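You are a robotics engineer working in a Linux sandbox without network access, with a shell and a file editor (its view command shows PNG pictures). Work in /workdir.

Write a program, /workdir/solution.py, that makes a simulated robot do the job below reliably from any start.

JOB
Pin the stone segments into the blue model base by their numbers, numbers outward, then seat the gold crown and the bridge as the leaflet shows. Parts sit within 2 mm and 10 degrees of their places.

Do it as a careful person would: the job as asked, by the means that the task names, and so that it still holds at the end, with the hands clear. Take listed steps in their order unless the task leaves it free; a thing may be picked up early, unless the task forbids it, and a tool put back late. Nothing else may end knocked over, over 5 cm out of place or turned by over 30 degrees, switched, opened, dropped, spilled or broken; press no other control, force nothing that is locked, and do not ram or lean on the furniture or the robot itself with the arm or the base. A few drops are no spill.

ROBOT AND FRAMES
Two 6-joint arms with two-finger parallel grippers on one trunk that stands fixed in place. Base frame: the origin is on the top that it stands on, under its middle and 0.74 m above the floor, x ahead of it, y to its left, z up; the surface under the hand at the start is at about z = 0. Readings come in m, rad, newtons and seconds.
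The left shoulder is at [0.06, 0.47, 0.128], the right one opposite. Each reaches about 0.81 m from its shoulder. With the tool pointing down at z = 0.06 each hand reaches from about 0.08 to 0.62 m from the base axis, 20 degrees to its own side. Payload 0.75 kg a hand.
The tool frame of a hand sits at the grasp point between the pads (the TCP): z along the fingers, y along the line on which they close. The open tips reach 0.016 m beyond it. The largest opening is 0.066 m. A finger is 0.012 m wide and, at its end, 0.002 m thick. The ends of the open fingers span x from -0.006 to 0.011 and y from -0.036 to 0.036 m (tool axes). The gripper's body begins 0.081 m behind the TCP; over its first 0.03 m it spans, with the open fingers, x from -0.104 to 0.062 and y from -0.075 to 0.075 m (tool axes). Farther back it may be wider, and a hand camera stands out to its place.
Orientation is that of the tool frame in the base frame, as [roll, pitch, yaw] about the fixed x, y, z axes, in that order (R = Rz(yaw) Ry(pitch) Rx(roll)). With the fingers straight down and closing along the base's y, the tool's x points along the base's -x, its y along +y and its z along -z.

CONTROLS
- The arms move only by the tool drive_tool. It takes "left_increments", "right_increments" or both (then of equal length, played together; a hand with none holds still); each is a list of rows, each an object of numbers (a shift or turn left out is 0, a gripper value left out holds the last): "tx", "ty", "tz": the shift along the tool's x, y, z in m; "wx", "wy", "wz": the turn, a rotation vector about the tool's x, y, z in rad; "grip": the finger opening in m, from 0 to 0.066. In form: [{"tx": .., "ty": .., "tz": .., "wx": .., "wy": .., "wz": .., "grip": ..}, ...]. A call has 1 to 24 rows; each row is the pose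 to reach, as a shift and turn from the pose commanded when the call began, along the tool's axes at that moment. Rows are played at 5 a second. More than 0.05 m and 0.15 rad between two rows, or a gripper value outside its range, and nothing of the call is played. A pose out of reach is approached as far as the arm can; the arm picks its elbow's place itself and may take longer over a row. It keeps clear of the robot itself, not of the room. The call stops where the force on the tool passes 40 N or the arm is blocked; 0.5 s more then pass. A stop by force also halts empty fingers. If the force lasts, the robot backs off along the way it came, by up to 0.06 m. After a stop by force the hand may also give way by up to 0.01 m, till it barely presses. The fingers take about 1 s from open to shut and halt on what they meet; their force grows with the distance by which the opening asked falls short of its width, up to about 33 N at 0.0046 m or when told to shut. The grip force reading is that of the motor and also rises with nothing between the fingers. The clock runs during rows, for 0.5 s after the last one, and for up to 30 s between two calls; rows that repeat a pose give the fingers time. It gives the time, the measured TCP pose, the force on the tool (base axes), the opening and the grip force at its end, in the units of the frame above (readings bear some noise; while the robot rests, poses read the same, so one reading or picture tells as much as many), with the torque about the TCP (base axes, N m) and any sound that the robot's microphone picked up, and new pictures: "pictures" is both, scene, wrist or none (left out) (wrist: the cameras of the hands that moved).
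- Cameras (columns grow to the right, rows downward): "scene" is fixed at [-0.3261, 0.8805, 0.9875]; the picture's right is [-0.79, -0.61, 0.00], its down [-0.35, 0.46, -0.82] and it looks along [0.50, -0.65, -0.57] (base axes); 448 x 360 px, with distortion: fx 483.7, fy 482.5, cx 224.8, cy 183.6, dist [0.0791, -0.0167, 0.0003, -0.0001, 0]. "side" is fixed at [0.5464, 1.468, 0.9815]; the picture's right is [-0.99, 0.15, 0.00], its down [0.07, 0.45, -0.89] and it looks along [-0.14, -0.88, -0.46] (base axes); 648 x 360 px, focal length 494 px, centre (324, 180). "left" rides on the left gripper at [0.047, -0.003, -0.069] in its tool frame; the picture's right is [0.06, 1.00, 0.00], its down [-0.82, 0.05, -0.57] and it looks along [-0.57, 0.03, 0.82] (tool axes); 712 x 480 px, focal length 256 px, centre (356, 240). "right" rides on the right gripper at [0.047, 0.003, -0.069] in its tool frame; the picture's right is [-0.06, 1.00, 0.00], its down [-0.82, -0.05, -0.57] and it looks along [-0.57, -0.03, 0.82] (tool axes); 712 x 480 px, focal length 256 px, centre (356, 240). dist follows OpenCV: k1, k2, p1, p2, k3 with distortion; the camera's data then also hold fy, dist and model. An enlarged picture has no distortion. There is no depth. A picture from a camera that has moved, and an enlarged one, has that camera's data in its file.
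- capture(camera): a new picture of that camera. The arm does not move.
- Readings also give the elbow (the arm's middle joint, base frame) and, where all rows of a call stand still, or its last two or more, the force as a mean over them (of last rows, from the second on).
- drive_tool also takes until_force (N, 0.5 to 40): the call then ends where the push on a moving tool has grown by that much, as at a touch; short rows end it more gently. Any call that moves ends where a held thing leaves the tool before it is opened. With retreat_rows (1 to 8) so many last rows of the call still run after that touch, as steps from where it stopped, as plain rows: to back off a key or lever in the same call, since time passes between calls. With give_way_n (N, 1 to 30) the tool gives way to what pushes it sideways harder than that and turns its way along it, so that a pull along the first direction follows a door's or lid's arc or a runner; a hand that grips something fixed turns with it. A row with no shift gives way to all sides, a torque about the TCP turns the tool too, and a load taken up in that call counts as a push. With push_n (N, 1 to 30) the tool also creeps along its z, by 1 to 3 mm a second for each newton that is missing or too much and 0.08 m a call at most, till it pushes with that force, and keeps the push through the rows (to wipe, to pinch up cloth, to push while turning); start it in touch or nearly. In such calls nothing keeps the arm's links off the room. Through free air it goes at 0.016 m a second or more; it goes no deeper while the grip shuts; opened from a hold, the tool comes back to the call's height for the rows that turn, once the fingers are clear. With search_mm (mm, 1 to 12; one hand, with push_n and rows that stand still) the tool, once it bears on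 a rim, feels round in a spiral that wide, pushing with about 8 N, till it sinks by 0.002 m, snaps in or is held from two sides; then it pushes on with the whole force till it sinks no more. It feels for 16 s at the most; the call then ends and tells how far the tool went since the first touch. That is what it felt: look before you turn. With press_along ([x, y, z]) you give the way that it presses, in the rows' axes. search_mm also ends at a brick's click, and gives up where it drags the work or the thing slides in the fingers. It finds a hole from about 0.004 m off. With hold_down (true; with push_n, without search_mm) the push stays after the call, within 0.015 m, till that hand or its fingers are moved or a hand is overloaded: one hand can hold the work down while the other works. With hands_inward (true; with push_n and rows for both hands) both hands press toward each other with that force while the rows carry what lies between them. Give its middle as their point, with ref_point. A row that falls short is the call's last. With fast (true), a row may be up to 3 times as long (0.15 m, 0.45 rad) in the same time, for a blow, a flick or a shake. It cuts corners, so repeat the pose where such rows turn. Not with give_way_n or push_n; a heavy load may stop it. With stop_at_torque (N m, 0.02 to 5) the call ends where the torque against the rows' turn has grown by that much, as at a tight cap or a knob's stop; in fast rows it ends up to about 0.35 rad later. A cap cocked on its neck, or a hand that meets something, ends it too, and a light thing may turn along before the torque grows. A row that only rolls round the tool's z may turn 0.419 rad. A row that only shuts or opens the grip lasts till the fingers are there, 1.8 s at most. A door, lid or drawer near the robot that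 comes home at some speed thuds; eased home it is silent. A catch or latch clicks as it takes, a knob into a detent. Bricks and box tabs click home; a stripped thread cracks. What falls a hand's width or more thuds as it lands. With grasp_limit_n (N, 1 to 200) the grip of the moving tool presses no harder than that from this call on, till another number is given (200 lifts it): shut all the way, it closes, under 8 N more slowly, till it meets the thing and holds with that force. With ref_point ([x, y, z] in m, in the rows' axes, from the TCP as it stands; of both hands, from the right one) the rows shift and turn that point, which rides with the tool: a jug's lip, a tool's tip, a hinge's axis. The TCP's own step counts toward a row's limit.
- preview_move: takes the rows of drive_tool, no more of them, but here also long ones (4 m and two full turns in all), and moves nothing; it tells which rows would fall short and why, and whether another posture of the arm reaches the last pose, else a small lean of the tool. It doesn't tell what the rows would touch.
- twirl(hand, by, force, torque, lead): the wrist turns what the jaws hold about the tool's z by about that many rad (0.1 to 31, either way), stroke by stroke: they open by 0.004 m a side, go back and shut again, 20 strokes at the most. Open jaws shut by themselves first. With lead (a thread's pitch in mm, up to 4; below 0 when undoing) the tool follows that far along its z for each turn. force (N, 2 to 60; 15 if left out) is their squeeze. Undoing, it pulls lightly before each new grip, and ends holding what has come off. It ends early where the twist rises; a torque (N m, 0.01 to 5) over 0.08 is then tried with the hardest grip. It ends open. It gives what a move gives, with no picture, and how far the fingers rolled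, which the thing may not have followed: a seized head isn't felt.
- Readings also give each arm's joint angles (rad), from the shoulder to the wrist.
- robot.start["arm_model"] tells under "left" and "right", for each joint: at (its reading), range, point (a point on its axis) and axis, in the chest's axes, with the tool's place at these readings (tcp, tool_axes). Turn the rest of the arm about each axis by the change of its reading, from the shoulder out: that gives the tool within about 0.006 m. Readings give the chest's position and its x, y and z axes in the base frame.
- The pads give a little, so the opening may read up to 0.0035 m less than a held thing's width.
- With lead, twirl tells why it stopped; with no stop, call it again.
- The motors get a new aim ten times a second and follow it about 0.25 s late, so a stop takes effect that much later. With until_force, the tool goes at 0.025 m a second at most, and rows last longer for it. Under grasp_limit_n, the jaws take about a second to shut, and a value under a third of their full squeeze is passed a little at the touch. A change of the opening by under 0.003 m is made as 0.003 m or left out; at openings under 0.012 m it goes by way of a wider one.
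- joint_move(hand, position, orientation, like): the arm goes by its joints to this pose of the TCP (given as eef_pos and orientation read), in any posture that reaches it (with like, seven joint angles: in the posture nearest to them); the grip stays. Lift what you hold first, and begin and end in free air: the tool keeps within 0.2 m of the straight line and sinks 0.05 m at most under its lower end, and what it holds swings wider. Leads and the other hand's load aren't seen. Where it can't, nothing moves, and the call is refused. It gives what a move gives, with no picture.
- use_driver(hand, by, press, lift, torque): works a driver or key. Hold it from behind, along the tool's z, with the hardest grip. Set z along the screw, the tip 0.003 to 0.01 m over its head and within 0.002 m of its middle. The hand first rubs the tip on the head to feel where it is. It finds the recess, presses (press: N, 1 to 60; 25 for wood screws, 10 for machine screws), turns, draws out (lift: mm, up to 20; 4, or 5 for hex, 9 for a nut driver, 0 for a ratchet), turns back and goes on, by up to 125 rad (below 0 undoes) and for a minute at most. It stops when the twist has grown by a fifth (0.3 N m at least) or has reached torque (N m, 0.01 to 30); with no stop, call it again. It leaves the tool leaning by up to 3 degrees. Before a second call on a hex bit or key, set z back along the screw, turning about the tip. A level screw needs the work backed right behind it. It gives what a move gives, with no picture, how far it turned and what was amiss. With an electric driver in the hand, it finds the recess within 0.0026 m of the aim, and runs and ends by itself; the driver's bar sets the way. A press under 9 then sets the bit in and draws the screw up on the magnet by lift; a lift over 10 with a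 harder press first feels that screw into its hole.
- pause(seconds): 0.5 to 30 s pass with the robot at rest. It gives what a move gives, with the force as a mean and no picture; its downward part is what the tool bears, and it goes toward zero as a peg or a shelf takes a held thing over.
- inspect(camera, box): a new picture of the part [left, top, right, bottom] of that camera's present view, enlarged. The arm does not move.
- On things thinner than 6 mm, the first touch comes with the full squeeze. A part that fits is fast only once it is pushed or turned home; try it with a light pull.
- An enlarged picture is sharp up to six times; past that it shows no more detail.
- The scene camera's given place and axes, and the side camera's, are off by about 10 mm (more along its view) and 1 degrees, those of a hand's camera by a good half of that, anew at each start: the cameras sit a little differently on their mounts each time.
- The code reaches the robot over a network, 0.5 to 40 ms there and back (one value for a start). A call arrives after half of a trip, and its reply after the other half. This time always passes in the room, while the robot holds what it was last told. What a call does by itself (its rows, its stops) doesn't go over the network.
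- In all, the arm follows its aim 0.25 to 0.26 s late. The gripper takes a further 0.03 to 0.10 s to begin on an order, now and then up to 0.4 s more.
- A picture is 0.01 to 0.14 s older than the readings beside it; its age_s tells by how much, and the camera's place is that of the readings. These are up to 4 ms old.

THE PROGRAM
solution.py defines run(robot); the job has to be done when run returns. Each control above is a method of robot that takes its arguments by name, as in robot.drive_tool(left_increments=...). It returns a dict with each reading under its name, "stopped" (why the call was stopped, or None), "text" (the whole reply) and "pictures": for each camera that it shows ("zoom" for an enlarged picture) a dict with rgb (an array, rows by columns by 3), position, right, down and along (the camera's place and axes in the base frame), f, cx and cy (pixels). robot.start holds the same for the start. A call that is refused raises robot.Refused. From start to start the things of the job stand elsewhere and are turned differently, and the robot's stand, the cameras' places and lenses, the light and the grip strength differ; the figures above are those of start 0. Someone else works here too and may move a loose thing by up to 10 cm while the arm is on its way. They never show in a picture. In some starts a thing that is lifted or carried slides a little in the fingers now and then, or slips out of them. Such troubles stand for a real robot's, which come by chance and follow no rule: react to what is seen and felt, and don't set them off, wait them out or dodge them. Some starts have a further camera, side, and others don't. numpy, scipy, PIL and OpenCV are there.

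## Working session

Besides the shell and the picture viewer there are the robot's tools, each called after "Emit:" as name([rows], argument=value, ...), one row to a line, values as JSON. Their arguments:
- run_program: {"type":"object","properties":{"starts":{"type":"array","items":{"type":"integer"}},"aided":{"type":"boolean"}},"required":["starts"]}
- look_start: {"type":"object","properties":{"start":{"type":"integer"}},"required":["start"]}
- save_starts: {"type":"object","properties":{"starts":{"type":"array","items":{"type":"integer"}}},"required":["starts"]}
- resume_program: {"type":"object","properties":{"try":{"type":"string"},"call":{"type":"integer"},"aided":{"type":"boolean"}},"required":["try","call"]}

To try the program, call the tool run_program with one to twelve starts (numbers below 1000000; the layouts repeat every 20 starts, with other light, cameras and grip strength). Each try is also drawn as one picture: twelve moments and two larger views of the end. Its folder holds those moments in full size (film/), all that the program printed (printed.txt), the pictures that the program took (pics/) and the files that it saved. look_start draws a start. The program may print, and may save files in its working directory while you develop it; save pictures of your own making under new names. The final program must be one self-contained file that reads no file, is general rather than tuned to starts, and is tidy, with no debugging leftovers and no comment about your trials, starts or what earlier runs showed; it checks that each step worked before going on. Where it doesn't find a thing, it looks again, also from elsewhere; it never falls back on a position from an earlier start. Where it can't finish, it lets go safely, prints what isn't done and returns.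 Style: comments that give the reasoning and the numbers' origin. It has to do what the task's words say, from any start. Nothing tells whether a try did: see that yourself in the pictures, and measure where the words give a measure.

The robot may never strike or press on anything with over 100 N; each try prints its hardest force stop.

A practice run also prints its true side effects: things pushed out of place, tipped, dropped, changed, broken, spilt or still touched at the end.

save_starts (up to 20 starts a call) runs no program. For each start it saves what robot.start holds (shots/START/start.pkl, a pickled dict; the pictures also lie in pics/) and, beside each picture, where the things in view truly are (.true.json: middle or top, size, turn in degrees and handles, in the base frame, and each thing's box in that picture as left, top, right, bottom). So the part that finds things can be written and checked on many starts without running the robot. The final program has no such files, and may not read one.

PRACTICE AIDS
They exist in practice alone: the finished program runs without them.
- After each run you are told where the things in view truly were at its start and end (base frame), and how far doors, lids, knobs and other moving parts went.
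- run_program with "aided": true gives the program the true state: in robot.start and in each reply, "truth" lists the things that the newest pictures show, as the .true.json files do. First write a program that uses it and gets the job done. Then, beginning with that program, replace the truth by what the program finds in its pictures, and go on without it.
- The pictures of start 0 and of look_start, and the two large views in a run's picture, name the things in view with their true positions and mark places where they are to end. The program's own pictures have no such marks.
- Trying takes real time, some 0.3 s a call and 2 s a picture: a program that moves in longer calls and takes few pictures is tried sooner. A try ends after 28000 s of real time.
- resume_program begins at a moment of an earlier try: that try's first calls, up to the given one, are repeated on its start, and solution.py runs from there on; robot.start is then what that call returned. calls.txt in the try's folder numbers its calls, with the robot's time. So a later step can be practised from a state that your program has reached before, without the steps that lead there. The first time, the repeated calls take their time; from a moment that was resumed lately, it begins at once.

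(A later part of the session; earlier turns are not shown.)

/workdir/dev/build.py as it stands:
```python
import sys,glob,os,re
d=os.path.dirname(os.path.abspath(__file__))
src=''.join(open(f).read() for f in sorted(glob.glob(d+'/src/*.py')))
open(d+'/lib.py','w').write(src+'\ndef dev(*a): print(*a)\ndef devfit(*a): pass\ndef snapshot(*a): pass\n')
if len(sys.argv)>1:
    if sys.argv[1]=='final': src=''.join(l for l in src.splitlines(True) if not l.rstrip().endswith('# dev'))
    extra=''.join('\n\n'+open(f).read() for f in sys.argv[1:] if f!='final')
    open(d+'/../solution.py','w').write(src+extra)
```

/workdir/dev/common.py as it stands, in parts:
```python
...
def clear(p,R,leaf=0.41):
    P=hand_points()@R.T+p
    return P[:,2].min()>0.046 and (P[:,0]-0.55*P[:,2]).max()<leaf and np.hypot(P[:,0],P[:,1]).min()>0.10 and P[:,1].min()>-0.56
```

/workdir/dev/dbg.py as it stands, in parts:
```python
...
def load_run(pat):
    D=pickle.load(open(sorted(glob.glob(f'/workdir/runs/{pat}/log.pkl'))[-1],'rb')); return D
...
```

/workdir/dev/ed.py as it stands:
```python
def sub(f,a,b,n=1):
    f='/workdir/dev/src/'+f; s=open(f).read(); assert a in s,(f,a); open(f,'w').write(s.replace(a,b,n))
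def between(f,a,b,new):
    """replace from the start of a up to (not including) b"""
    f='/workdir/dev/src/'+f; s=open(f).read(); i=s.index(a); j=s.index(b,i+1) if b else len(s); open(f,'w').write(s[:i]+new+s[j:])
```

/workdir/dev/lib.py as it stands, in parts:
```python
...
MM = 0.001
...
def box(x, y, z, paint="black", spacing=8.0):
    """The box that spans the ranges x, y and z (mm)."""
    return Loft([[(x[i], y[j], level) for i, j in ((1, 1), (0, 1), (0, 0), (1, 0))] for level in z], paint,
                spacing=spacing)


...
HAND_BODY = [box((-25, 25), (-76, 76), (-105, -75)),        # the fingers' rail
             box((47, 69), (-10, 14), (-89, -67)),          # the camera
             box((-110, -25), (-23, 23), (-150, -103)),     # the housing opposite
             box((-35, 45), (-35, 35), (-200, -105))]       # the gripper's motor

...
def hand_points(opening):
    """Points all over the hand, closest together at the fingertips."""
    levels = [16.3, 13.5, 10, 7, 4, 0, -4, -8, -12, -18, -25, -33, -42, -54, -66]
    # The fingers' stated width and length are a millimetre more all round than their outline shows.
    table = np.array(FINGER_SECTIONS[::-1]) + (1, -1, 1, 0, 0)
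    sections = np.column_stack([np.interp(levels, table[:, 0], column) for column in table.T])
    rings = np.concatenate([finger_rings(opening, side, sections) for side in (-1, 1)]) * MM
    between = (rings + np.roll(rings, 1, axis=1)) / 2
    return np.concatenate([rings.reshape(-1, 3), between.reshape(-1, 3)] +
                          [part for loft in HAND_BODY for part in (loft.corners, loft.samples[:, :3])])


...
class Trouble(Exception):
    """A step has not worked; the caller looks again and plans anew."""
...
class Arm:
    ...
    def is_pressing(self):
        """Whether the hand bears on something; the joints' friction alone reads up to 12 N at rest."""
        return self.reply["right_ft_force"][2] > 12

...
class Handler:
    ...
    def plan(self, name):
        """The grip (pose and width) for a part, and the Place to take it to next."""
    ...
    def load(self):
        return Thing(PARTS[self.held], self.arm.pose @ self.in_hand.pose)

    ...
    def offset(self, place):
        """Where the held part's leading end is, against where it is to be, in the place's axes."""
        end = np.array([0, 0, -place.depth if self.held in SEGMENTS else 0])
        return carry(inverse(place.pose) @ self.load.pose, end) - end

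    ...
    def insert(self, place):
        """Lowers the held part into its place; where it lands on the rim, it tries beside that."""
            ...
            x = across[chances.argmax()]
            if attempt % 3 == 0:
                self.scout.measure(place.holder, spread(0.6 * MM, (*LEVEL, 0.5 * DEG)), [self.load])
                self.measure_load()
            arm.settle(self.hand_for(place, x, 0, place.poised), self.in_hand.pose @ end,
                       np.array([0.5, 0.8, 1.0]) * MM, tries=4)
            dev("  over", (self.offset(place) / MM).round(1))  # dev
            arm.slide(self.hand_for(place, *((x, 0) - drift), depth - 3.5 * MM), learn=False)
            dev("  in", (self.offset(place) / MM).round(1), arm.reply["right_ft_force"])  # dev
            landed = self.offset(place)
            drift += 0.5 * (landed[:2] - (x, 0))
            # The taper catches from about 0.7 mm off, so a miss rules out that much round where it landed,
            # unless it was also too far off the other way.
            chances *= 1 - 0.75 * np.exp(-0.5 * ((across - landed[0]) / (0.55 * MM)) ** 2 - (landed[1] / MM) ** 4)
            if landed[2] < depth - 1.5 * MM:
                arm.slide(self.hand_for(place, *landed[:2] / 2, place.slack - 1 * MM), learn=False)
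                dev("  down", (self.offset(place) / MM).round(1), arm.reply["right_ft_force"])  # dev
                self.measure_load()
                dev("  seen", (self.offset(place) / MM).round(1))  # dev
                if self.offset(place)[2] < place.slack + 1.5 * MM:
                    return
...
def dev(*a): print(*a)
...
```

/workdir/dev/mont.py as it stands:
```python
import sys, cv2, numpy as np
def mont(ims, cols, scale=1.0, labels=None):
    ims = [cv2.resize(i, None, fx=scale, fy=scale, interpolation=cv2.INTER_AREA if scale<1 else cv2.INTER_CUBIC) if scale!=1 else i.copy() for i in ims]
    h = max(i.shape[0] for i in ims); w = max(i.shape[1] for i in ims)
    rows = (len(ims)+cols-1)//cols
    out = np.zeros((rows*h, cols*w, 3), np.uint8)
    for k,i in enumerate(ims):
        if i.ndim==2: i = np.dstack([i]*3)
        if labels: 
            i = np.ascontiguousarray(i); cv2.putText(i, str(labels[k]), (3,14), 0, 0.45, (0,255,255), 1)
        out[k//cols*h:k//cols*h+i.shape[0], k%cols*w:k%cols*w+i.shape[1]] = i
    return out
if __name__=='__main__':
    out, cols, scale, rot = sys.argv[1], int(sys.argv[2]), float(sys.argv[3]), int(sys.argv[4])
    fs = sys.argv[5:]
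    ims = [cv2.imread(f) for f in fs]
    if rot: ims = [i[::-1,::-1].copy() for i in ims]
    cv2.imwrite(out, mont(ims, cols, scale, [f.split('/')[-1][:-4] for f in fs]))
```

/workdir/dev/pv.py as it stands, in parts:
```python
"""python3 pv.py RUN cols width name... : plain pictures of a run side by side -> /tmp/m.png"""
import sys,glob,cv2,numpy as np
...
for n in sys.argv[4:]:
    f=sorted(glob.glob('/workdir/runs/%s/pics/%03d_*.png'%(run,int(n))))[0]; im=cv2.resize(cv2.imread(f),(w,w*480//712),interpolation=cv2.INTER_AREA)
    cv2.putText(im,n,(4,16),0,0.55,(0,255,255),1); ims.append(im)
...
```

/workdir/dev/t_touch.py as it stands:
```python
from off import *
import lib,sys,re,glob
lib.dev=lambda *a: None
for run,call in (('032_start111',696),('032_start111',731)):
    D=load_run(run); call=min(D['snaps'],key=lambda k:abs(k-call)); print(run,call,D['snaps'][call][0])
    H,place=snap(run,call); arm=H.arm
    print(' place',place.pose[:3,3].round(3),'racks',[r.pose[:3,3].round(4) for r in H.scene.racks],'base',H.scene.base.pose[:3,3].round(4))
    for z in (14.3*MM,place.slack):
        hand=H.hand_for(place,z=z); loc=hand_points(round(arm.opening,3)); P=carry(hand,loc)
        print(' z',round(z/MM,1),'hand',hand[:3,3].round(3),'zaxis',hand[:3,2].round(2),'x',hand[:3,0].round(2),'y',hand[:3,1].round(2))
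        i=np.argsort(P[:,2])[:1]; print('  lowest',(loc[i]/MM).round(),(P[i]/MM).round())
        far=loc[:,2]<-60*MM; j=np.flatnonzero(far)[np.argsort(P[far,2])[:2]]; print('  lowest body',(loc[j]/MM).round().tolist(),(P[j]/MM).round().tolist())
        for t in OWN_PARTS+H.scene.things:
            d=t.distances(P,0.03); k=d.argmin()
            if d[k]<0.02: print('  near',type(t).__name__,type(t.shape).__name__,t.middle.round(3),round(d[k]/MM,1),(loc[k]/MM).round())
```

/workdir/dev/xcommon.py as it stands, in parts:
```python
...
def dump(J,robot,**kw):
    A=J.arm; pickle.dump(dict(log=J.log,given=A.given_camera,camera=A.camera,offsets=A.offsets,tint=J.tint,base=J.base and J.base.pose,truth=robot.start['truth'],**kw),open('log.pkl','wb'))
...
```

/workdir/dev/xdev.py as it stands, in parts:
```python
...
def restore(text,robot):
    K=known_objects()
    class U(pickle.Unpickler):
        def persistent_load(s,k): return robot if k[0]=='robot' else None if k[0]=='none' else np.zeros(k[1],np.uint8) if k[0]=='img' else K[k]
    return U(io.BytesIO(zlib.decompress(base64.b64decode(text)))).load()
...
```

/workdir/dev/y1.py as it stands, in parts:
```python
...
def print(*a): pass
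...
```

```bash
cd /workdir/dev && sed -n '/    def measure_load/,/    def offset/p' src/n_handling.py; grep -n -A4 "def is_pressing" src/g_arm.py; sed -n '/    def settle/,$p' src/g_arm.py | grep -v "# dev$"; grep -h -B1 "swung" ../runs/029_*/dev.txt ../runs/03[02]_*/dev.txt | grep -v "^--" | cut -c17-110 | head -60
```

```text
    def measure_load(self):
        """Finds how the part sits between the fingers now."""
        arm, last = self.arm, self.in_hand
        if arm.has_lost_load():
            raise Trouble("it has slipped out of the fingers")
        prior = Fit(last.pose, last.cov + spread(np.array([0.4, 0.15, 0.4]) * MM, np.array([0.6, 1.5, 0.6]) * DEG))
        fit = self.scout.sighting(PARTS[self.held], seen_from(inverse(arm.pose), prior), self.scene.solids)
        if fit.match < 0.8:
            found = self.search_load()
            fit = found if found.match > fit.match + 0.06 else fit
            dev("  swung", round(fit.match, 2), fmt(inverse(arm.pose @ last.pose) @ fit.pose))  # dev
            if fit.match < 0.66:
                raise Trouble("it does not show between the fingers")
        self.hold(self.held, seen_from(arm.pose, fit))
        distance, angle = gap_between(last.pose, self.in_hand.pose)
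        if distance > 2.5 * MM or angle > 6 * DEG:
            raise NoWay("it has slid in the fingers")

    def hand_for(self, place, x=0.0, y=0.0, z=0.0):
        """The hand's pose that has the part so far beside (in its own axes) and above a place."""
        return shift(0, 0, z) @ place.pose @ shift(x, y, 0) @ inverse(self.in_hand.pose)

    def offset(self, place):
193:    def is_pressing(self):
194-        """Whether the hand bears on something; the joints' friction alone reads up to 12 N at rest."""
195-        return self.reply["right_ft_force"][2] > 12
196-
197-    def has_lost_load(self):
    def settle(self, goal, frame, tolerance, tries=8):
        """Corrects the pose until a frame that rides on the hand is within a tolerance on each of its axes."""
        for _ in range(tries):
            if (abs((inverse(goal @ frame) @ self.pose @ frame)[:3, 3]) < tolerance).all():
                break
            self.slide(goal)
            if self.is_pressing():
                break

    def is_pressing(self):
        """Whether the hand bears on something; the joints' friction alone reads up to 12 N at rest."""
        return self.reply["right_ft_force"][2] > 12

    def has_lost_load(self):
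        """Whether the fingers, told to shut, have met (the thinnest part is 7 mm thick)."""
        return self.grip == 0 and self.opening < 3.5 * MM

    def set_grip(self, opening, **options):
        self.grip = min(opening, WIDE_OPEN)
        self.send(np.array([self.aim, self.aim]), **options)

    def look(self, points=None):
        """A new picture, enlarged (six times at most) to what holds the given points."""
        if points is None:
            data = self.robot.capture(camera="right")["pictures"]["right"]
        else:
            whole = Picture(self.lens, self.camera_pose(self.reading))
            pixels = whole.pixels(np.asarray(points))
            half = np.clip((np.ptp(pixels, axis=0) / whole.size).max() / 2, 1 / 12, 1 / 2) * whole.size
            middle = np.clip((pixels.min(0) + pixels.max(0)) / 2, half, whole.size - half)
            frame = np.r_[middle - half, middle + half].round().astype(int).tolist()
            data = self.robot.inspect(camera="right", box=frame)["pictures"]["zoom"]
        picture = Picture(data, self.camera_pose(self.reading))
        picture.reading, picture.opening, picture.hand, picture.load = self.reading, self.opening, self.pose, self.load
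        return picture
   fit 1 m0.97 n157 (-2.9 0.1 0.1 | -0.4 0.8 -0.5)
 swung 0.97 (-2.9 0.1 0.1 | -0.4 0.8 -0.5)
   fit 2 m0.98 n208 (1.5 0.0 -0.2 | -0.1 0.5 -0.1)
 swung 0.98 (1.5 0.0 -0.2 | -0.1 0.5 -0.1)
    fit 6 m0.80 n139 (1.3 -0.0 1.0 | 0.6 -2.1 -1.1)
  swung 0.77 (0.2 -0.0 0.2 | 0.0 -0.1 -0.2)
   fit 2 m0.81 n125 (-1.1 0.2 -3.5 | -0.4 3.3 -0.2)
 swung 0.81 (-1.1 0.2 -3.5 | -0.4 3.3 -0.2)
   fit 2 m0.89 n206 (1.8 -0.2 3.7 | 0.4 -1.7 -0.1)
 swung 0.89 (1.8 -0.2 3.7 | 0.4 -1.7 -0.1)
   fit 2 m0.91 n213 (1.4 0.0 -0.2 | 0.3 1.9 -0.1)
 swung 0.91 (1.4 0.0 -0.2 | 0.3 1.9 -0.1)
   fit 2 m0.81 n166 (-0.5 -0.1 1.0 | -0.3 3.9 0.1)
 swung 0.79 (-0.0 -0.0 0.1 | -0.2 0.4 -0.2)
   fit 3 m0.77 n268 (-0.2 0.0 0.2 | 0.0 0.3 -0.2)
 swung 0.79 (-0.1 0.0 0.1 | -0.0 0.2 -0.2)
   fit 3 m0.80 n263 (-0.0 0.1 0.0 | 0.4 0.2 0.1)
 swung 0.8 (-0.0 0.0 0.1 | 0.2 0.0 -0.0)
   fit 3 m0.76 n262 (0.0 0.1 -0.1 | 0.3 0.2 0.2)
 swung 0.79 (-0.0 0.0 0.0 | -0.0 0.0 0.1)
    fit 8 m0.91 n139 (1.2 -0.0 -0.0 | 0.3 1.4 0.3)
  swung 0.91 (1.2 -0.0 -0.0 | 0.3 1.4 0.3)
   fit 1 m0.97 n129 (-2.1 -0.0 -0.7 | 0.9 -2.7 -0.1)
 swung 0.97 (-2.1 -0.0 -0.7 | 0.9 -2.7 -0.1)
   fit 3 m0.75 n271 (-0.1 0.6 -0.3 | 0.4 0.1 -0.3)
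 swung 0.73 (0.0 0.6 -0.3 | 0.5 0.0 -0.1)
   fit 3 m0.74 n276 (0.0 -0.0 0.0 | -0.5 -0.2 -0.5)
 swung 0.71 (-0.0 -0.0 0.0 | -0.5 -0.1 -0.3)
   fit 3 m0.82 n265 (0.1 -0.2 0.0 | -0.2 -0.2 -0.6)
 swung 0.78 (0.0 -0.1 0.0 | -0.3 -0.1 -0.4)
   fit 3 m0.78 n227 (-0.7 0.0 0.3 | 0.2 5.2 -0.4)
 swung 0.78 (-0.7 0.0 0.3 | 0.2 5.2 -0.4)
    fit 8 m0.84 n121 (0.1 0.1 -0.3 | 0.0 -0.5 0.2)
  swung 0.78 (0.3 0.2 0.0 | 0.2 -0.3 -0.1)
    fit 7 m0.87 n76 (1.2 0.2 -2.6 | -0.4 6.0 -0.7)
  swung 0.87 (1.2 0.2 -2.6 | -0.4 6.0 -0.7)
    fit 7 m0.87 n167 (-1.9 -0.4 2.4 | -0.9 -3.8 0.5)
  swung 0.87 (-1.9 -0.4 2.4 | -0.9 -3.8 0.5)
    fit 7 m0.91 n165 (-1.8 0.1 3.5 | 0.0 14.5 -1.0)
  swung 0.91 (-1.8 0.1 3.5 | 0.0 14.5 -1.0)
    fit 8 m0.95 n69 (0.3 0.0 -0.4 | 1.2 -13.9 -1.6)
  swung 0.95 (0.3 0.0 -0.4 | 1.2 -13.9 -1.6)
    fit 8 m0.95 n156 (-2.8 -0.1 -0.1 | -0.5 -2.9 0.1)
  swung 0.95 (-2.8 -0.1 -0.1 | -0.5 -2.9 0.1)
    fit 8 m0.91 n151 (-0.8 -0.0 0.4 | 0.0 4.8 0.2)
  swung 0.91 (-0.8 -0.0 0.4 | 0.0 4.8 0.2)
   fit 3 m0.87 n319 (-0.7 -4.0 -4.8 | 6.0 -0.3 -1.6)
 swung 0.87 (-0.7 -4.0 -4.8 | 6.0 -0.3 -1.6)
    fit 9 m0.98 n179 (-1.6 -0.0 -0.0 | -0.4 -0.7 0.7)
  swung 0.98 (-1.6 -0.0 -0.0 | -0.4 -0.7 0.7)
    fit 6 m0.82 n153 (0.4 0.0 0.5 | 0.2 -0.5 -1.3)
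  swung 0.78 (-0.0 0.0 0.1 | -0.1 -0.0 -0.1)
   fit 2 m0.82 n185 (-0.1 -0.0 0.6 | -0.0 1.4 0.9)
 swung 0.78 (-0.1 -0.0 -0.1 | -0.0 0.2 0.2)
   fit 1 m0.98 n120 (-0.0 0.2 -0.5 | 1.5 0.1 -0.2)
 swung 0.98 (-0.0 0.2 -0.5 | 1.5 0.1 -0.2)
   fit 3 m0.85 n263 (-0.5 0.1 0.5 | 0.5 2.9 -0.2)
 swung 0.85 (-0.5 0.1 0.5 | 0.5 2.9 -0.2)
   fit 6 m0.80 n162 (0.9 -0.5 1.0 | -1.1 -1.2 -0.1)
 swung 0.79 (0.2 -0.0 0.2 | 0.1 -0.5 -0.1)
```

```bash
cd /workdir/dev && sed -n '/    def search_load/,/    def measure_load/p' src/n_handling.py; grep -n -B1 -A8 "^class Fit" src/e_vision.py; grep -h -B2 "swung" ../runs/029_*/dev.txt ../runs/03[02]_*/dev.txt | grep -v "^--" | awk '{printf "%s|", $0} /swung/{print ""}' | python3 -c "
import sys,re
for l in sys.stdin:
    f=re.findall(r'fit (\w+) m([\d.]+) n(\d+) (\(.*?\))',l)
    if len(f)>=2 and f[-1][0]==f[-2][0] and float(f[-1][1])>float(f[-2][1])+0.06: print(f[-1][0],f[-2][1:3],'->',f[-1][1:])
"
```

```text
    def search_load(self):
        """The Fit of a part that has slid by up to 8 mm, or swung, along the fingers' faces."""
        arm, shape = self.arm, PARTS[self.held]
        view = self.scout.view_of(carry(arm.pose, FINGER_TIP), 30 * MM, [])
        slides = np.array([(x, 0, z) for x in np.arange(-8, 8.1, 0.8)
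                           for z in np.arange(-6, 9.1, 1.5)]) * MM @ arm.pose[:3, :3].T
        starts = []
        for angle in np.arange(-90, 91, 5) * DEG:
            pose = arm.pose @ shift(*FINGER_TIP) @ turn("y", angle) @ shift(*-FINGER_TIP) @ self.in_hand.pose
            search = EdgeSearch(view.picture, shape, pose, view.blockers)
            if len(search.shown) > 30:
                scores = search.contrasts(pose, slides) - 0.1 * abs(angle)
                starts += [(scores[i], shift(*slides[i]) @ pose) for i in np.argsort(-scores)[:6]]
        doubt, fits = spread(np.array([1.2, 0.4, 1.5]) * MM, np.array([2, 4, 3]) * DEG), []
        for _, pose in sorted(starts, key=lambda start: -start[0])[:36]:
            for _ in range(2):
                fit = fit_edges(view.picture, shape, seen_from(inverse(arm.pose), Fit(inverse(arm.pose) @ pose, doubt)),
                                view.blockers, pose, 6)
                pose = fit.pose
            fits.append(fit)
        fit = max(fits, key=lambda fit: fit.match)
        devfit(view.picture, shape, Fit(self.load.pose, fit.cov), fit, view.blockers)  # dev
        return fit

    def measure_load(self):
51-@dataclass
52:class Fit:
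53-    """A pose with its covariance; `match` is the share of the model's edges that were found."""
54-    pose: np.ndarray
55-    cov: np.ndarray
56-    match: float = 0.0
57-    count: int = 0
58-
59-
60-def hidden(picture, points, blockers):
1 ('0.39', '150') -> ('0.97', '157', '(-2.9 0.1 0.1 | -0.4 0.8 -0.5)')
2 ('0.40', '204') -> ('0.98', '208', '(1.5 0.0 -0.2 | -0.1 0.5 -0.1)')
2 ('0.74', '142') -> ('0.81', '125', '(-1.1 0.2 -3.5 | -0.4 3.3 -0.2)')
2 ('0.66', '205') -> ('0.89', '206', '(1.8 -0.2 3.7 | 0.4 -1.7 -0.1)')
2 ('0.40', '208') -> ('0.91', '213', '(1.4 0.0 -0.2 | 0.3 1.9 -0.1)')
8 ('0.80', '139') -> ('0.91', '139', '(1.2 -0.0 -0.0 | 0.3 1.4 0.3)')
1 ('0.79', '128') -> ('0.97', '129', '(-2.1 -0.0 -0.7 | 0.9 -2.7 -0.1)')
3 ('0.68', '255') -> ('0.78', '227', '(-0.7 0.0 0.3 | 0.2 5.2 -0.4)')
7 ('0.75', '133') -> ('0.87', '76', '(1.2 0.2 -2.6 | -0.4 6.0 -0.7)')
7 ('0.79', '164') -> ('0.87', '167', '(-1.9 -0.4 2.4 | -0.9 -3.8 0.5)')
7 ('0.32', '152') -> ('0.91', '165', '(-1.8 0.1 3.5 | 0.0 14.5 -1.0)')
8 ('0.70', '106') -> ('0.95', '69', '(0.3 0.0 -0.4 | 1.2 -13.9 -1.6)')
8 ('0.34', '105') -> ('0.95', '156', '(-2.8 -0.1 -0.1 | -0.5 -2.9 0.1)')
8 ('0.76', '147') -> ('0.91', '151', '(-0.8 -0.0 0.4 | 0.0 4.8 0.2)')
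3 ('0.39', '353') -> ('0.87', '319', '(-0.7 -4.0 -4.8 | 6.0 -0.3 -1.6)')
9 ('0.55', '175') -> ('0.98', '179', '(-1.6 -0.0 -0.0 | -0.4 -0.7 0.7)')
1 ('0.80', '125') -> ('0.98', '120', '(-0.0 0.2 -0.5 | 1.5 0.1 -0.2)')
3 ('0.75', '268') -> ('0.85', '263', '(-0.5 0.1 0.5 | 0.5 2.9 -0.2)')
3 ('0.54', '277') -> ('0.74', '274', '(-1.2 -0.0 1.4 | -0.1 6.7 -0.4)')
1 ('0.72', '95') -> ('0.81', '84', '(-0.0 0.9 -1.6 | -1.1 -0.5 -0.7)')
1 ('0.75', '85') -> ('0.97', '96', '(0.0 -0.1 0.8 | 2.1 0.1 0.2)')
7 ('0.43', '172') -> ('0.93', '178', '(1.0 -0.1 0.5 | -0.8 -6.7 0.1)')
8 ('0.33', '139') -> ('0.89', '143', '(1.6 0.0 -0.1 | 0.3 1.5 0.3)')
bridge ('0.69', '103') -> ('0.92', '33', '(-4.6 0.3 -8.4 | -0.9 3.1 -0.3)')
bridge ('0.62', '110') -> ('0.91', '98', '(4.8 -0.3 9.1 | 1.5 -9.4 0.3)')
2 ('0.42', '202') -> ('0.89', '211', '(1.9 0.1 -0.4 | 0.2 0.1 -0.2)')
bridge ('0.73', '113') -> ('0.92', '113', '(0.1 -0.2 -1.3 | -2.2 0.9 -0.7)')
```

```bash
cd /workdir/dev && python3 - <<'EOF'
from ed import sub
sub('d_robot_model.py','''    return np.concatenate([rings.reshape(-1, 3), between.reshape(-1, 3)] +
''','''    # A rack would fit between the edges of the rail or the housing, so their fronts get points, too.
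    fronts = [(x, y, high[2]) for low, high in ((loft.corners.min(0), loft.corners.max(0)) for loft in HAND_BODY[:3])
              for x, y in product(*(np.arange(low[i] + 11 * MM, high[i], 12 * MM) for i in (0, 1)))]
    return np.concatenate([rings.reshape(-1, 3), between.reshape(-1, 3), fronts] +
''')
sub('n_handling.py','''            fit = found if found.match > fit.match + 0.06 else fit
''','''            # A pose in which little of the part would show matches easily, so it has to explain more edges, too.
            explains_more = found.match * found.count > fit.match * fit.count
            if found.match > fit.match + 0.06 and (explains_more or fit.match < 0.66):
                fit = found
''')
sub('n_handling.py','''            dev("  in", (self.offset(place) / MM).round(1), arm.reply["right_ft_force"])  # dev
            landed = self.offset(place)
''','''            dev("  in", (self.offset(place) / MM).round(1), arm.reply["right_ft_force"])  # dev
            landed = self.offset(place)
            if landed[2] > depth + 2 * MM and arm.is_pressing():
                raise Trouble("something is in the hand's way")
''')
EOF
python3 build.py && python3 t_touch.py | grep -E "near|insert" ; python3 - <<'EOF'
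import sys; sys.path.insert(0,'/workdir/dev')
import lib; print(len(lib.hand_points(0.02)))
import re,glob
for r in sorted(glob.glob('/workdir/runs/029_*')+glob.glob('/workdir/runs/03[02]_*')):
    name=None
    for l in open(r+'/dev.txt'):
        m=re.search(r'SNAP insert (\w+)',l)
        if m: name=m.group(1)
        m=re.search(r'   in \[(.*?)\] \[(.*?)\]',l)
        if m:
            z=float(m.group(1).split()[2]); f=float(m.group(2).split(',')[2]); d=11.05 if name.isdigit() else 4.2
            if f>12 or z>d+2: print(r[-12:],name,z,f,'GUARD' if f>12 and z>d+2 else '')
EOF
```

```text
032_start111 696 insert 9
  near Thing Rack [ 0.27 -0.44  0.01] 5.0 [ -99.   12. -103.]
  near Thing Rack [ 0.27 -0.44  0.01] -0.2 [ -99.   12. -103.]
032_start111 731 insert 9
  near Thing Rack [ 0.27 -0.44  0.01] 5.1 [ -99.   12. -103.]
  near Thing Shape [ 0.32 -0.26  0.01] 14.9 [-110.  -23. -146.]
  near Thing Rack [ 0.27 -0.44  0.01] -0.2 [ -99.  -12. -103.]
711
032_start111 9 14.3 30.7 GUARD
032_start111 9 13.8 28.1 GUARD
032_start111 9 14.2 34.0 GUARD
```

```bash
cd /workdir/dev && cat > t_plans.py <<'EOF'
from off import *
import glob,os,lib,sys,pickle,time
res={}
log=[]
lib.dev=lambda *a: log.append(a)
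for r in sorted(glob.glob('../runs/029_*')+glob.glob('../runs/030_*')):
    n=os.path.basename(r); D=load_run(n)
    for name in (1,2,7,8,9):
        call=[k for k,v in D['snaps'].items() if v[0]=='install %s'%name][-1]
        J=restore(base64.b64encode(D['snaps'][call][1]),None)
        H=J.handler; H.mover.is_allowed=lambda hand,room=0: True; log.clear(); t=time.time()
        try: H.plan(name); res[n,name]=(float(log[-1][2][5:]),log[-1][3],log[-1][-1],time.time()-t)
        except Exception as e: res[n,name]=(99,str(e)[:20],'',time.time()-t)
pickle.dump(res,open(sys.argv[1],'wb'))
EOF
cp lib.py /tmp/lib_a.py; mkdir -p /tmp/A && cp *.py /tmp/A/ 2>/dev/null; (timeout 560 python3 t_plans.py /tmp/plans_a.pkl > /tmp/a.log 2>&1 &) ; sleep 8; python3 - <<'EOF'
from ed import sub
sub('d_robot_model.py','''             box((-110, -25), (-23, 23), (-150, -103)),     # the housing opposite
''','''             box((-110, -25), (-23, 23), (-150, -97)),      # the housing opposite, and 6 mm for the doubt in the lean
''')
EOF
python3 build.py; timeout 540 python3 t_plans.py /tmp/plans_b.pkl; sleep 10; cat /tmp/a.log; python3 - <<'EOF'
import pickle,numpy as np
a,b=(pickle.load(open('/tmp/plans_%s.pkl'%k,'rb')) for k in 'ab')
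for k in a:
    if abs(a[k][0]-b[k][0])>0.6 or a[k][0]>6.5: print(k,a[k][:3],b[k][:3])
print(np.median([v[0] for v in a.values()]),np.median([v[0] for v in b.values()]),np.mean([v[3] for v in b.values()]),max(v[3] for v in b.values()))
EOF
```

```text
('029_start20', 7) (10.9, 'tilt 103', 'table') (10.9, 'tilt 103', 'table')
('029_start20', 8) (8.7, 'tilt 89', 'table') (8.7, 'tilt 89', 'table')
('029_start21', 7) (11.6, 'tilt 78', 'table') (11.6, 'tilt 78', 'table')
('029_start21', 9) (8.3, 'tilt 77', 'table') (8.3, 'tilt 77', 'table')
('029_start22', 7) (10.6, 'tilt 90', 'table') (10.6, 'tilt 90', 'table')
('029_start22', 8) (13.1, 'tilt 90', 'table') (13.1, 'tilt 90', 'table')
('029_start22', 9) (8.3, 'tilt 77', 'table') (8.3, 'tilt 77', 'table')
('029_start23', 2) (7.1, 'tilt 54', 'rack') (7.7, 'tilt 48', 'rack')
('029_start23', 7) (11.2, 'tilt 89', 'table') (11.2, 'tilt 89', 'table')
('029_start23', 8) (8.7, 'tilt 89', 'table') (8.7, 'tilt 89', 'table')
('029_start24', 7) (10.9, 'tilt 89', 'table') (10.9, 'tilt 89', 'table')
('029_start24', 8) (9.8, 'tilt 103', 'table') (9.8, 'tilt 103', 'table')
('029_start24', 9) (8.4, 'tilt 77', 'table') (8.4, 'tilt 77', 'table')
('029_start25', 2) (7.5, 'tilt 54', 'rack') (8.9, 'tilt 77', 'table')
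('029_start25', 7) (7.9, 'tilt 47', 'rack') (7.9, 'tilt 47', 'rack')
('029_start25', 8) (8.1, 'tilt 48', 'rack') (8.1, 'tilt 48', 'rack')
('029_start26', 7) (7.4, 'tilt 47', 'rack') (7.4, 'tilt 47', 'rack')
('029_start26', 9) (8.4, 'tilt 90', 'table') (8.4, 'tilt 90', 'table')
('029_start27', 2) (7.7, 'tilt 47', 'rack') (7.7, 'tilt 47', 'rack')
('029_start27', 7) (8.0, 'tilt 41', 'rack') (8.0, 'tilt 41', 'rack')
('029_start27', 8) (7.8, 'tilt 47', 'rack') (7.8, 'tilt 47', 'rack')
('029_start27', 9) (8.4, 'tilt 77', 'table') (8.5, 'tilt 77', 'table')
('029_start28', 7) (11.1, 'tilt 89', 'table') (11.1, 'tilt 89', 'table')
('029_start28', 8) (9.7, 'tilt 89', 'table') (9.7, 'tilt 89', 'table')
('029_start28', 9) (8.7, 'tilt 54', 'rack') (8.7, 'tilt 77', 'table')
('029_start30', 2) (8.5, 'tilt 77', 'table') (8.5, 'tilt 77', 'table')
('029_start30', 7) (6.9, 'tilt 41', 'rack') (6.9, 'tilt 41', 'rack')
('029_start32', 2) (8.7, 'tilt 77', 'table') (8.8, 'tilt 77', 'table')
('029_start32', 7) (21.0, 'tilt 90', 'table') (21.0, 'tilt 90', 'table')
('029_start32', 8) (7.4, 'tilt 47', 'rack') (7.4, 'tilt 47', 'rack')
('029_start32', 9) (8.1, 'tilt 54', 'rack') (9.6, 'tilt 77', 'table')
('029_start34', 2) (8.8, 'tilt 115', 'table') (8.8, 'tilt 115', 'table')
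('029_start34', 7) (11.1, 'tilt 77', 'table') (11.1, 'tilt 77', 'table')
('029_start34', 9) (8.3, 'tilt 77', 'table') (8.3, 'tilt 77', 'table')
('030_start29', 7) (7.1, 'tilt 47', 'rack') (7.1, 'tilt 47', 'rack')
('030_start29', 8) (12.7, 'tilt 90', 'table') (12.7, 'tilt 90', 'table')
('030_start29', 9) (8.3, 'tilt 78', 'table') (8.3, 'tilt 78', 'table')
('030_start31', 2) (7.6, 'tilt 55', 'rack') (7.6, 'tilt 55', 'rack')
('030_start31', 7) (6.7, 'tilt 41', 'rack') (6.7, 'tilt 41', 'rack')
('030_start31', 8) (7.1, 'tilt 47', 'rack') (7.1, 'tilt 47', 'rack')
('030_start31', 9) (6.4, 'tilt 54', 'rack') (7.3, 'tilt 55', 'rack')
('030_start33', 2) (8.6, 'tilt 103', 'table') (8.6, 'tilt 103', 'table')
('030_start33', 7) (7.3, 'tilt 47', 'rack') (7.3, 'tilt 47', 'rack')
('030_start33', 8) (17.0, 'tilt 90', 'table') (17.0, 'tilt 90', 'table')
('030_start35', 2) (8.5, 'tilt 78', 'table') (8.7, 'tilt 78', 'table')
('030_start35', 7) (10.2, 'tilt 48', 'rack') (10.2, 'tilt 48', 'rack')
('030_start35', 8) (9.2, 'tilt 115', 'table') (9.3, 'tilt 115', 'table')
('030_start36', 7) (10.9, 'tilt 90', 'table') (10.9, 'tilt 90', 'table')
('030_start36', 8) (11.0, 'tilt 115', 'table') (11.0, 'tilt 115', 'table')
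('030_start36', 9) (5.1, 'tilt 54', 'rack') (7.6, 'tilt 48', 'rack')
('030_start37', 7) (8.7, 'tilt 47', 'rack') (8.8, 'tilt 47', 'rack')
('030_start37', 9) (7.9, 'tilt 48', 'rack') (7.9, 'tilt 48', 'rack')
('030_start38', 2) (8.5, 'tilt 89', 'table') (8.5, 'tilt 89', 'table')
('030_start38', 7) (9.1, 'tilt 55', 'rack') (9.1, 'tilt 55', 'rack')
('030_start38', 8) (7.9, 'tilt 55', 'rack') (7.9, 'tilt 55', 'rack')
('030_start38', 9) (8.3, 'tilt 78', 'table') (8.3, 'tilt 78', 'table')
('030_start39', 2) (8.5, 'tilt 77', 'table') (8.5, 'tilt 77', 'table')
('030_start39', 7) (11.6, 'tilt 115', 'table') (11.6, 'tilt 115', 'table')
('030_start39', 8) (7.8, 'tilt 55', 'rack') (7.8, 'tilt 55', 'rack')
('030_start39', 9) (8.4, 'tilt 103', 'table') (8.4, 'tilt 103', 'table')
7.45 7.65 2.941898376941681 9.473779439926147
```

```bash
cd /workdir; python3 - <<'EOF'
import json,glob,cv2,numpy as np,sys
sys.path.insert(0,'/workdir/dev')
ims=[]
def rect(f,ref):
    d=json.load(open(f[:-4]+'.json')); im=cv2.imread(f)
    return d,im
for run,ns in (('031_start100',(651,656,660,664,678,693)),):
    for n in ns:
        f=glob.glob('runs/%s/pics/%03d_*.png'%(run,n))[0]; d,im=rect(f,None)
        s=900/d['f']; M=np.array([[s,0,250-s*d['cx']],[0,s,250-s*d['cy']]])
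        print(n,d['f'],d['cx'],d['cy'],im.shape)
        o=cv2.resize(im,None,fx=0.45,fy=0.45,interpolation=cv2.INTER_AREA)[:216,:320]; o=np.pad(o,((0,216-o.shape[0]),(0,320-o.shape[1]),(0,0)))
        o=(255*(o/255.)**0.6).astype(np.uint8); cv2.putText(o,str(n),(4,16),0,0.55,(0,255,255),1); ims.append(o)
from dbg import *
D=load_run('032_start100')
for i in (160,161,162,165,166):
    im=cv2.imdecode(D['pics'][i]['jpg'],1)[...,::-1]; print(i,D['pics'][i]['f'],D['pics'][i]['cx'],D['pics'][i]['cy'])
    o=cv2.resize(im,None,fx=0.45,fy=0.45,interpolation=cv2.INTER_AREA)[:216,:320]; o=np.pad(o,((0,216-o.shape[0]),(0,320-o.shape[1]),(0,0)))
    o=(255*(o/255.)**0.6).astype(np.uint8); cv2.putText(o,'dev %d'%i,(4,16),0,0.55,(0,255,255),1); ims.append(o)
ims.append(ims[0]*0)
cv2.imwrite('/tmp/m.png',np.vstack([np.hstack(ims[i:i+4]) for i in (0,4,8)]))
EOF
```

```text
651 1532.4 436.8 700.7 (480, 712, 3)
656 1532.4 454.7 407.5 (480, 712, 3)
660 1536.7 458.0 390.0 (480, 712, 3)
664 1536.7 458.0 396.0 (480, 712, 3)
678 1536.7 458.0 396.0 (480, 712, 3)
693 1536.7 458.0 390.0 (480, 712, 3)
160 1536.7 458.0 654.0
161 1536.7 452.0 414.0
162 1532.4 454.7 425.5
165 1532.4 454.7 425.5
166 1532.4 454.7 425.5
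```

View /tmp/m.png

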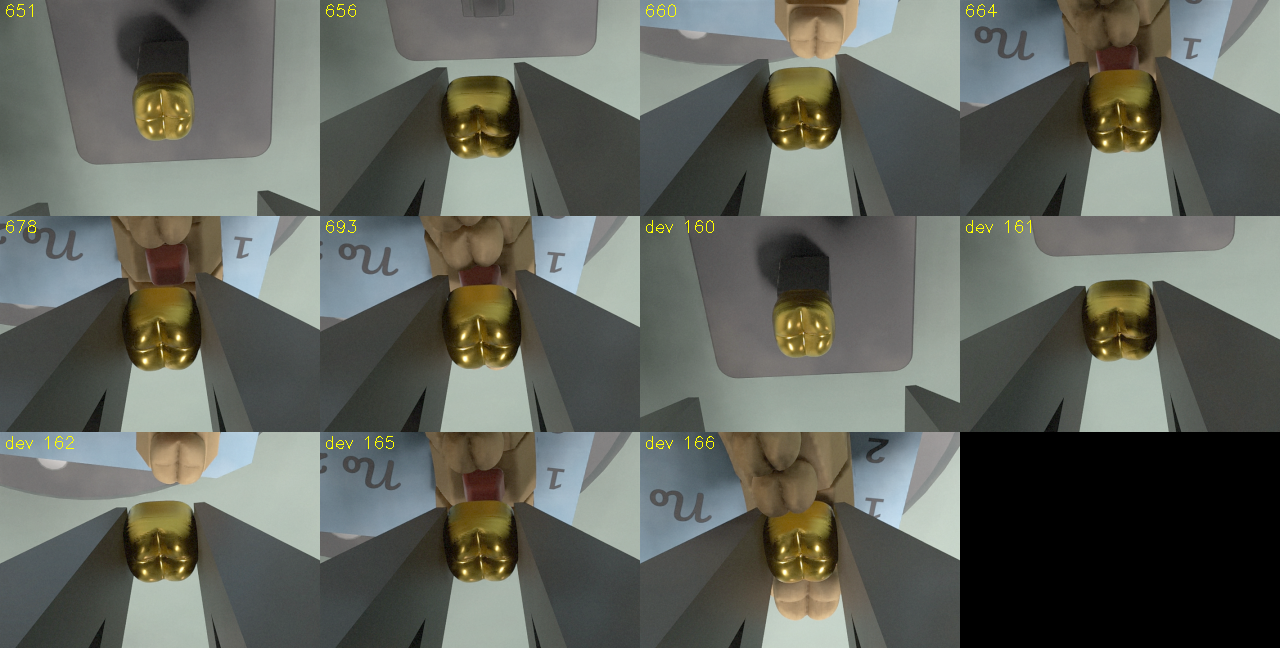

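```bash
cd /workdir && sed -n '/    def pick(/,/    def search_load/p' dev/src/n_handling.py | grep -v "# dev$"; sed -n '/    def sighting/,/    def height_in_seat/p' dev/src/m_scout.py | grep -v "# dev$"; sed -n '/    def move(/,/    def holder_of/p' dev/src/m_scout.py; for r in runs/029_* runs/03[02]_*; do echo -n "${r: -3} "; grep -h " stand " $r/dev.txt | head -1 | awk '{printf "st %s ", $5}'; sed -n '/plan crown/,/SNAP insert crown/p' $r/dev.txt | grep "fit crown" | head -2 | sed -E 's/.*crown m([0-9.]+) n[0-9]+ \(([^|]*)\|.*/\1 (\2)/' | tr '\n' ' '; echo -n " | "; sed -n '/plan bridge/,/SNAP insert bridge/p' $r/dev.txt | grep "fit bridge" | head -2 | sed -E 's/.*bridge m([0-9.]+) n[0-9]+ \(([^|]*)\|.*/\1 (\2)/' | tr '\n' ' '; echo; done
```

```text
    def pick(self, name, grip, width):
        arm, part = self.arm, self.scene.parts[name]
        arm.set_grip(self.opening_for(part.pose @ grip, width, [part], 2 * SPARE_OPENING))
        planned = part.pose @ grip
        self.mover.travel(raised(planned, HOVER))
        self.scout.measure(part, spread(1.0 * MM, 2 * DEG))
        # The hand keeps its planned lean: a picture may err by 3 degrees, which is 8 mm at the hand's far corners.
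        tips = carry(part.pose @ grip, FINGER_TIP)
        hand = turn("z", heading(part.pose @ grip @ inverse(planned))) @ planned
        hand[:3, 3] += tips - carry(hand, FINGER_TIP)
        # A part that stands on its pin falls at a touch, so the fingers come down straight.
        arm.settle(raised(hand, HOVER), shift(*FINGER_TIP), np.array([5, 1.5, 5]) * MM, tries=2)
        arm.settle(raised(hand, 3 * MM), shift(*FINGER_TIP), 1.0 * MM)
        # Too deep is better than too high. A tip may rest on the table here, which says nothing about the joints.
        for _ in range(3):
            arm.slide(raised(hand, -0.6 * MM), learn=False)
            if (carry(arm.pose, FINGER_TIP) - carry(hand, FINGER_TIP))[2] < 0.6 * MM:
                break
        expected = inverse(arm.pose) @ part.pose
        arm.set_grip(0, grasp_limit_n=20)
        # The pads give by up to 3.5 mm.
        if not -4.5 * MM < arm.opening - width < 2.5 * MM:
            raise Lost(part)
        del self.scene.parts[name]
        # The fingers centre it between them.
        expected[1, 3] -= (expected @ grip)[1, 3]
        self.hold(name, Fit(expected, spread(0.8 * MM, 3 * DEG)))
        arm.slide(raised(arm.pose, HOVER))
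        self.measure_load()

    def hold(self, name, fit):
        self.held, self.in_hand = name, fit
        self.arm.load = carry(fit.pose, PARTS[name].corners) if name else np.zeros((0, 3))

    @property
    def load(self):
        return Thing(PARTS[self.held], self.arm.pose @ self.in_hand.pose)

    def search_load(self):
    def sighting(self, shape, prior, blockers, retry=False):
        """Fits a shape to a new picture, taken from where the hand is."""
        picture = self.arm.look(carry(prior.pose, shape.middle + 1.1 * (shape.corners - shape.middle)
                                      + 3 * MM * unit(shape.corners - shape.middle)))
        blockers = [hand_in(picture)] + [thing for thing in blockers if in_sight(picture, thing)]
        fit = fit_edges(picture, shape, prior, blockers)
        if retry and fit.match < 0.9:
            # One edge may have been taken for another, as the near rim of a slot for the far one.
            other = max((fit_edges(picture, shape, Fit(prior.pose @ shift(*slide), prior.cov), blockers)
                         for slide in around(0, 3 * MM)), key=lambda fit: fit.match)
            fit = other if other.match > fit.match + 0.06 else fit
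        return fit

    def measure(self, thing, doubt, apart=()):
        """Corrects a thing's pose as seen from here, which cancels what the calibration leaves.

        The base is seen as one with the parts in it, but for those that are to be kept apart.
        """
        scene, shape, whole = self.scene, thing.shape, [thing]
        if thing is scene.base:
            seated = tuple(name for name in scene.seated if scene.parts[name] not in apart)
            shape, whole = model_with(seated), whole + [scene.parts[name] for name in seated]
        prior = Fit(thing.pose if isinstance(thing, Part) else levelled(thing.pose), doubt)
        fit = self.sighting(shape, prior, [other for other in {*scene.solids, *apart} if other not in whole],
                            thing is not scene.base)
        # In a wrong place, under 0.4 of the base's edges are found, and up to 0.65 of a small part's.
        if fit.match < (0.55 if thing is scene.base else 0.7):
            raise Lost(thing)
        scene.move(thing, fit.pose)

    def height_in_seat(self, name):
    def move(self, thing, pose):
        """Gives a thing a new pose, with all that sits in it."""
        for part in self.parts.values():
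            if part.holder is thing:
                part.pose = pose @ inverse(thing.pose) @ part.pose
        thing.pose = pose

    def level_at(self, point):
        """The height of what a loose part would rest on at a point."""
        plumb = np.array([(*point[:2], z) for z in np.arange(0.5, 32) * MM])
        inside = np.min([thing.distances(plumb, 1.0) for thing in [self.base] + self.racks + self.stands], axis=0) < 0
        return plumb[inside, 2].max(initial=0.0)

    def sockets(self, name):
        """The poses in which a part may sit in the base or a rack."""
        slots = [(self.base, SLOTS.values())] + [(rack, rack.shape.slots) for rack in self.racks]
        return [holder.pose @ slot @ turn("z", half) for half in (0, np.pi)
                for holder, each in (slots if name in SEGMENTS else [(self.base, [ON_BASE[name]])]) for slot in each]

    def holder_of(self, name, pose):
t20 st 0.83 0.89 (0.9 -0.3 -0.5 ) 0.93 (-0.8 -0.1 1.0 )  | 0.95 (0.4 -0.8 -0.0 ) 0.92 (-0.6 0.1 0.1 ) 
t21 st 0.78 0.91 (-0.4 0.3 -0.3 ) 0.94 (0.4 0.1 0.2 )  | 0.94 (-0.2 -0.2 0.0 ) 0.96 (-0.0 -0.2 -0.2 ) 
t22 st 0.8 0.94 (-0.0 0.5 -0.2 ) 0.98 (0.1 -0.0 0.5 )  | 0.96 (0.2 -0.1 -0.2 ) 0.93 (-0.2 -0.1 0.0 ) 
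t23 st 0.77 0.98 (0.0 0.1 -0.0 ) 0.94 (-0.1 -0.1 0.1 )  | 0.94 (-0.0 -0.0 0.3 ) 0.93 (-0.4 -0.2 0.0 ) 
t24 st 0.78 0.96 (-0.6 0.1 -0.4 ) 0.94 (-0.2 -0.0 0.3 )  | 0.96 (-0.7 -0.0 -0.2 ) 0.93 (-0.3 -0.0 0.0 ) 
t25 st 0.75 0.99 (-0.2 0.0 -0.0 ) 0.97 (-0.9 -0.0 0.1 )  | 0.95 (-0.1 -0.4 0.1 ) 0.93 (0.2 -0.0 0.3 ) 
t26 st 0.81 0.95 (-0.3 0.3 -0.1 ) 0.92 (0.6 -0.0 0.2 )  | 0.96 (-0.0 -0.2 0.3 ) 0.92 (-0.2 -0.1 0.1 ) 
t27 st 0.74 0.96 (-0.6 0.7 -0.2 ) 0.97 (-0.1 0.3 0.2 )  | 0.95 (0.7 0.4 -0.3 ) 0.95 (-0.3 0.2 0.2 ) 
t28 st 0.81 0.48 (0.7 1.7 0.0 ) 0.92 (0.1 0.4 -0.6 )  | 0.95 (-0.1 -0.3 0.3 ) 0.96 (-0.0 -0.1 0.0 ) 
t30 st 0.79 0.96 (-0.1 0.6 0.2 ) 0.99 (-0.1 0.0 0.3 )  | 0.94 (0.6 -0.5 -0.1 ) 0.91 (-0.4 -0.2 0.1 ) 
t32 st 0.79 0.96 (-0.5 0.4 0.0 ) 0.99 (-0.0 0.0 0.6 )  | 0.95 (0.1 0.0 0.1 ) 0.95 (0.0 -0.2 -0.4 ) 
t34 st 0.82 0.99 (-0.0 0.1 -0.5 ) 0.98 (-0.2 0.1 0.5 )  | 0.94 (0.0 0.2 -0.2 ) 0.94 (0.2 -0.1 0.1 ) 
t29 st 0.69 0.95 (-2.2 0.2 -1.5 ) 0.90 (0.3 0.1 0.4 )  | 0.93 (-0.2 -0.3 -0.2 ) 0.96 (0.1 -0.0 0.0 ) 
t31 st 0.75 0.97 (-0.2 -0.4 -0.1 ) 0.93 (0.2 -0.1 0.2 )  | 0.95 (0.9 0.2 -0.1 ) 0.94 (-1.4 0.1 0.2 ) 
t33 st 0.68 0.81 (-0.2 0.2 -0.6 ) 0.94 (-0.4 -0.0 0.1 )  | 0.95 (-0.3 -0.4 0.3 ) 0.95 (-0.9 0.4 0.2 ) 
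t35 st 0.82 0.95 (-0.4 -0.1 -0.2 ) 0.95 (-0.1 0.1 0.7 )  | 0.95 (0.2 0.1 0.2 ) 0.96 (-0.6 0.4 -0.6 ) 
t36 st 0.73 0.92 (-0.4 0.1 -0.1 ) 0.95 (-0.2 -0.3 -0.2 )  | 0.94 (-0.5 0.2 0.2 ) 0.95 (-0.0 0.3 0.4 ) 
t37 st 0.82 0.99 (-0.1 -0.1 0.2 ) 0.94 (-0.6 -0.1 -0.1 )  | 0.95 (0.1 -0.5 -0.1 ) 0.93 (-0.9 0.1 -1.5 ) 
t38 st 0.76 0.82 (-0.6 0.4 -0.1 ) 0.97 (-0.1 -0.1 0.7 )  | 0.96 (0.1 -0.4 -0.1 ) 0.94 (-0.9 0.1 -0.2 ) 
t39 st 0.76 0.99 (-0.1 0.4 -0.4 ) 0.94 (-0.1 -0.0 0.0 )  | 0.95 (-0.3 -0.2 0.1 ) 0.93 (-0.2 0.0 0.0 ) 
100 st 0.78 0.93 (-0.0 0.3 -0.7 ) 0.93 (-1.0 -0.1 0.1 )  | 0.94 (0.2 -0.1 -0.3 ) 0.95 (-1.0 0.2 0.0 ) 
108 st 0.8 0.98 (-0.4 0.5 -0.2 ) 0.97 (0.6 0.2 0.2 )  | 0.95 (-0.8 0.0 -0.1 ) 0.95 (-0.4 0.2 -0.3 ) 
109 st 0.69 0.93 (-0.4 -0.1 -3.7 ) 0.88 (-0.7 0.0 0.8 )  | 0.94 (-1.0 0.3 -0.5 ) 0.93 (-0.0 -0.0 0.1 ) 
111 st 0.7 0.95 (-0.2 -0.4 -0.6 ) 0.93 (-0.1 0.1 0.1 )  | 0.92 (0.9 -0.2 -0.2 ) 0.91 (-0.6 0.1 -0.2 ) 
112 st 0.73 0.99 (-0.8 0.5 0.2 ) 0.99 (-0.1 0.2 0.8 )  | 0.96 (0.0 -0.3 0.0 ) 0.93 (-0.4 0.1 -0.0 ) 
```

```bash
cd /workdir/dev && python3 build.py final && python3 lint.py && python3 -m py_compile ../solution.py; wc ../solution.py; md5sum ../solution.py final_031.py; awk 'length>120' ../solution.py | head
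```

```text
unused run 2642
unused porcelain 762
undefined ['reason']
long []
trail []
3blank []
maxlen 120 0
  2649  16870 138239 ../solution.py
f8288982a91cd9ebbf239d971b6abb98  ../solution.py
446f3dc712efe788e591f7871c4b748b  final_031.py
```

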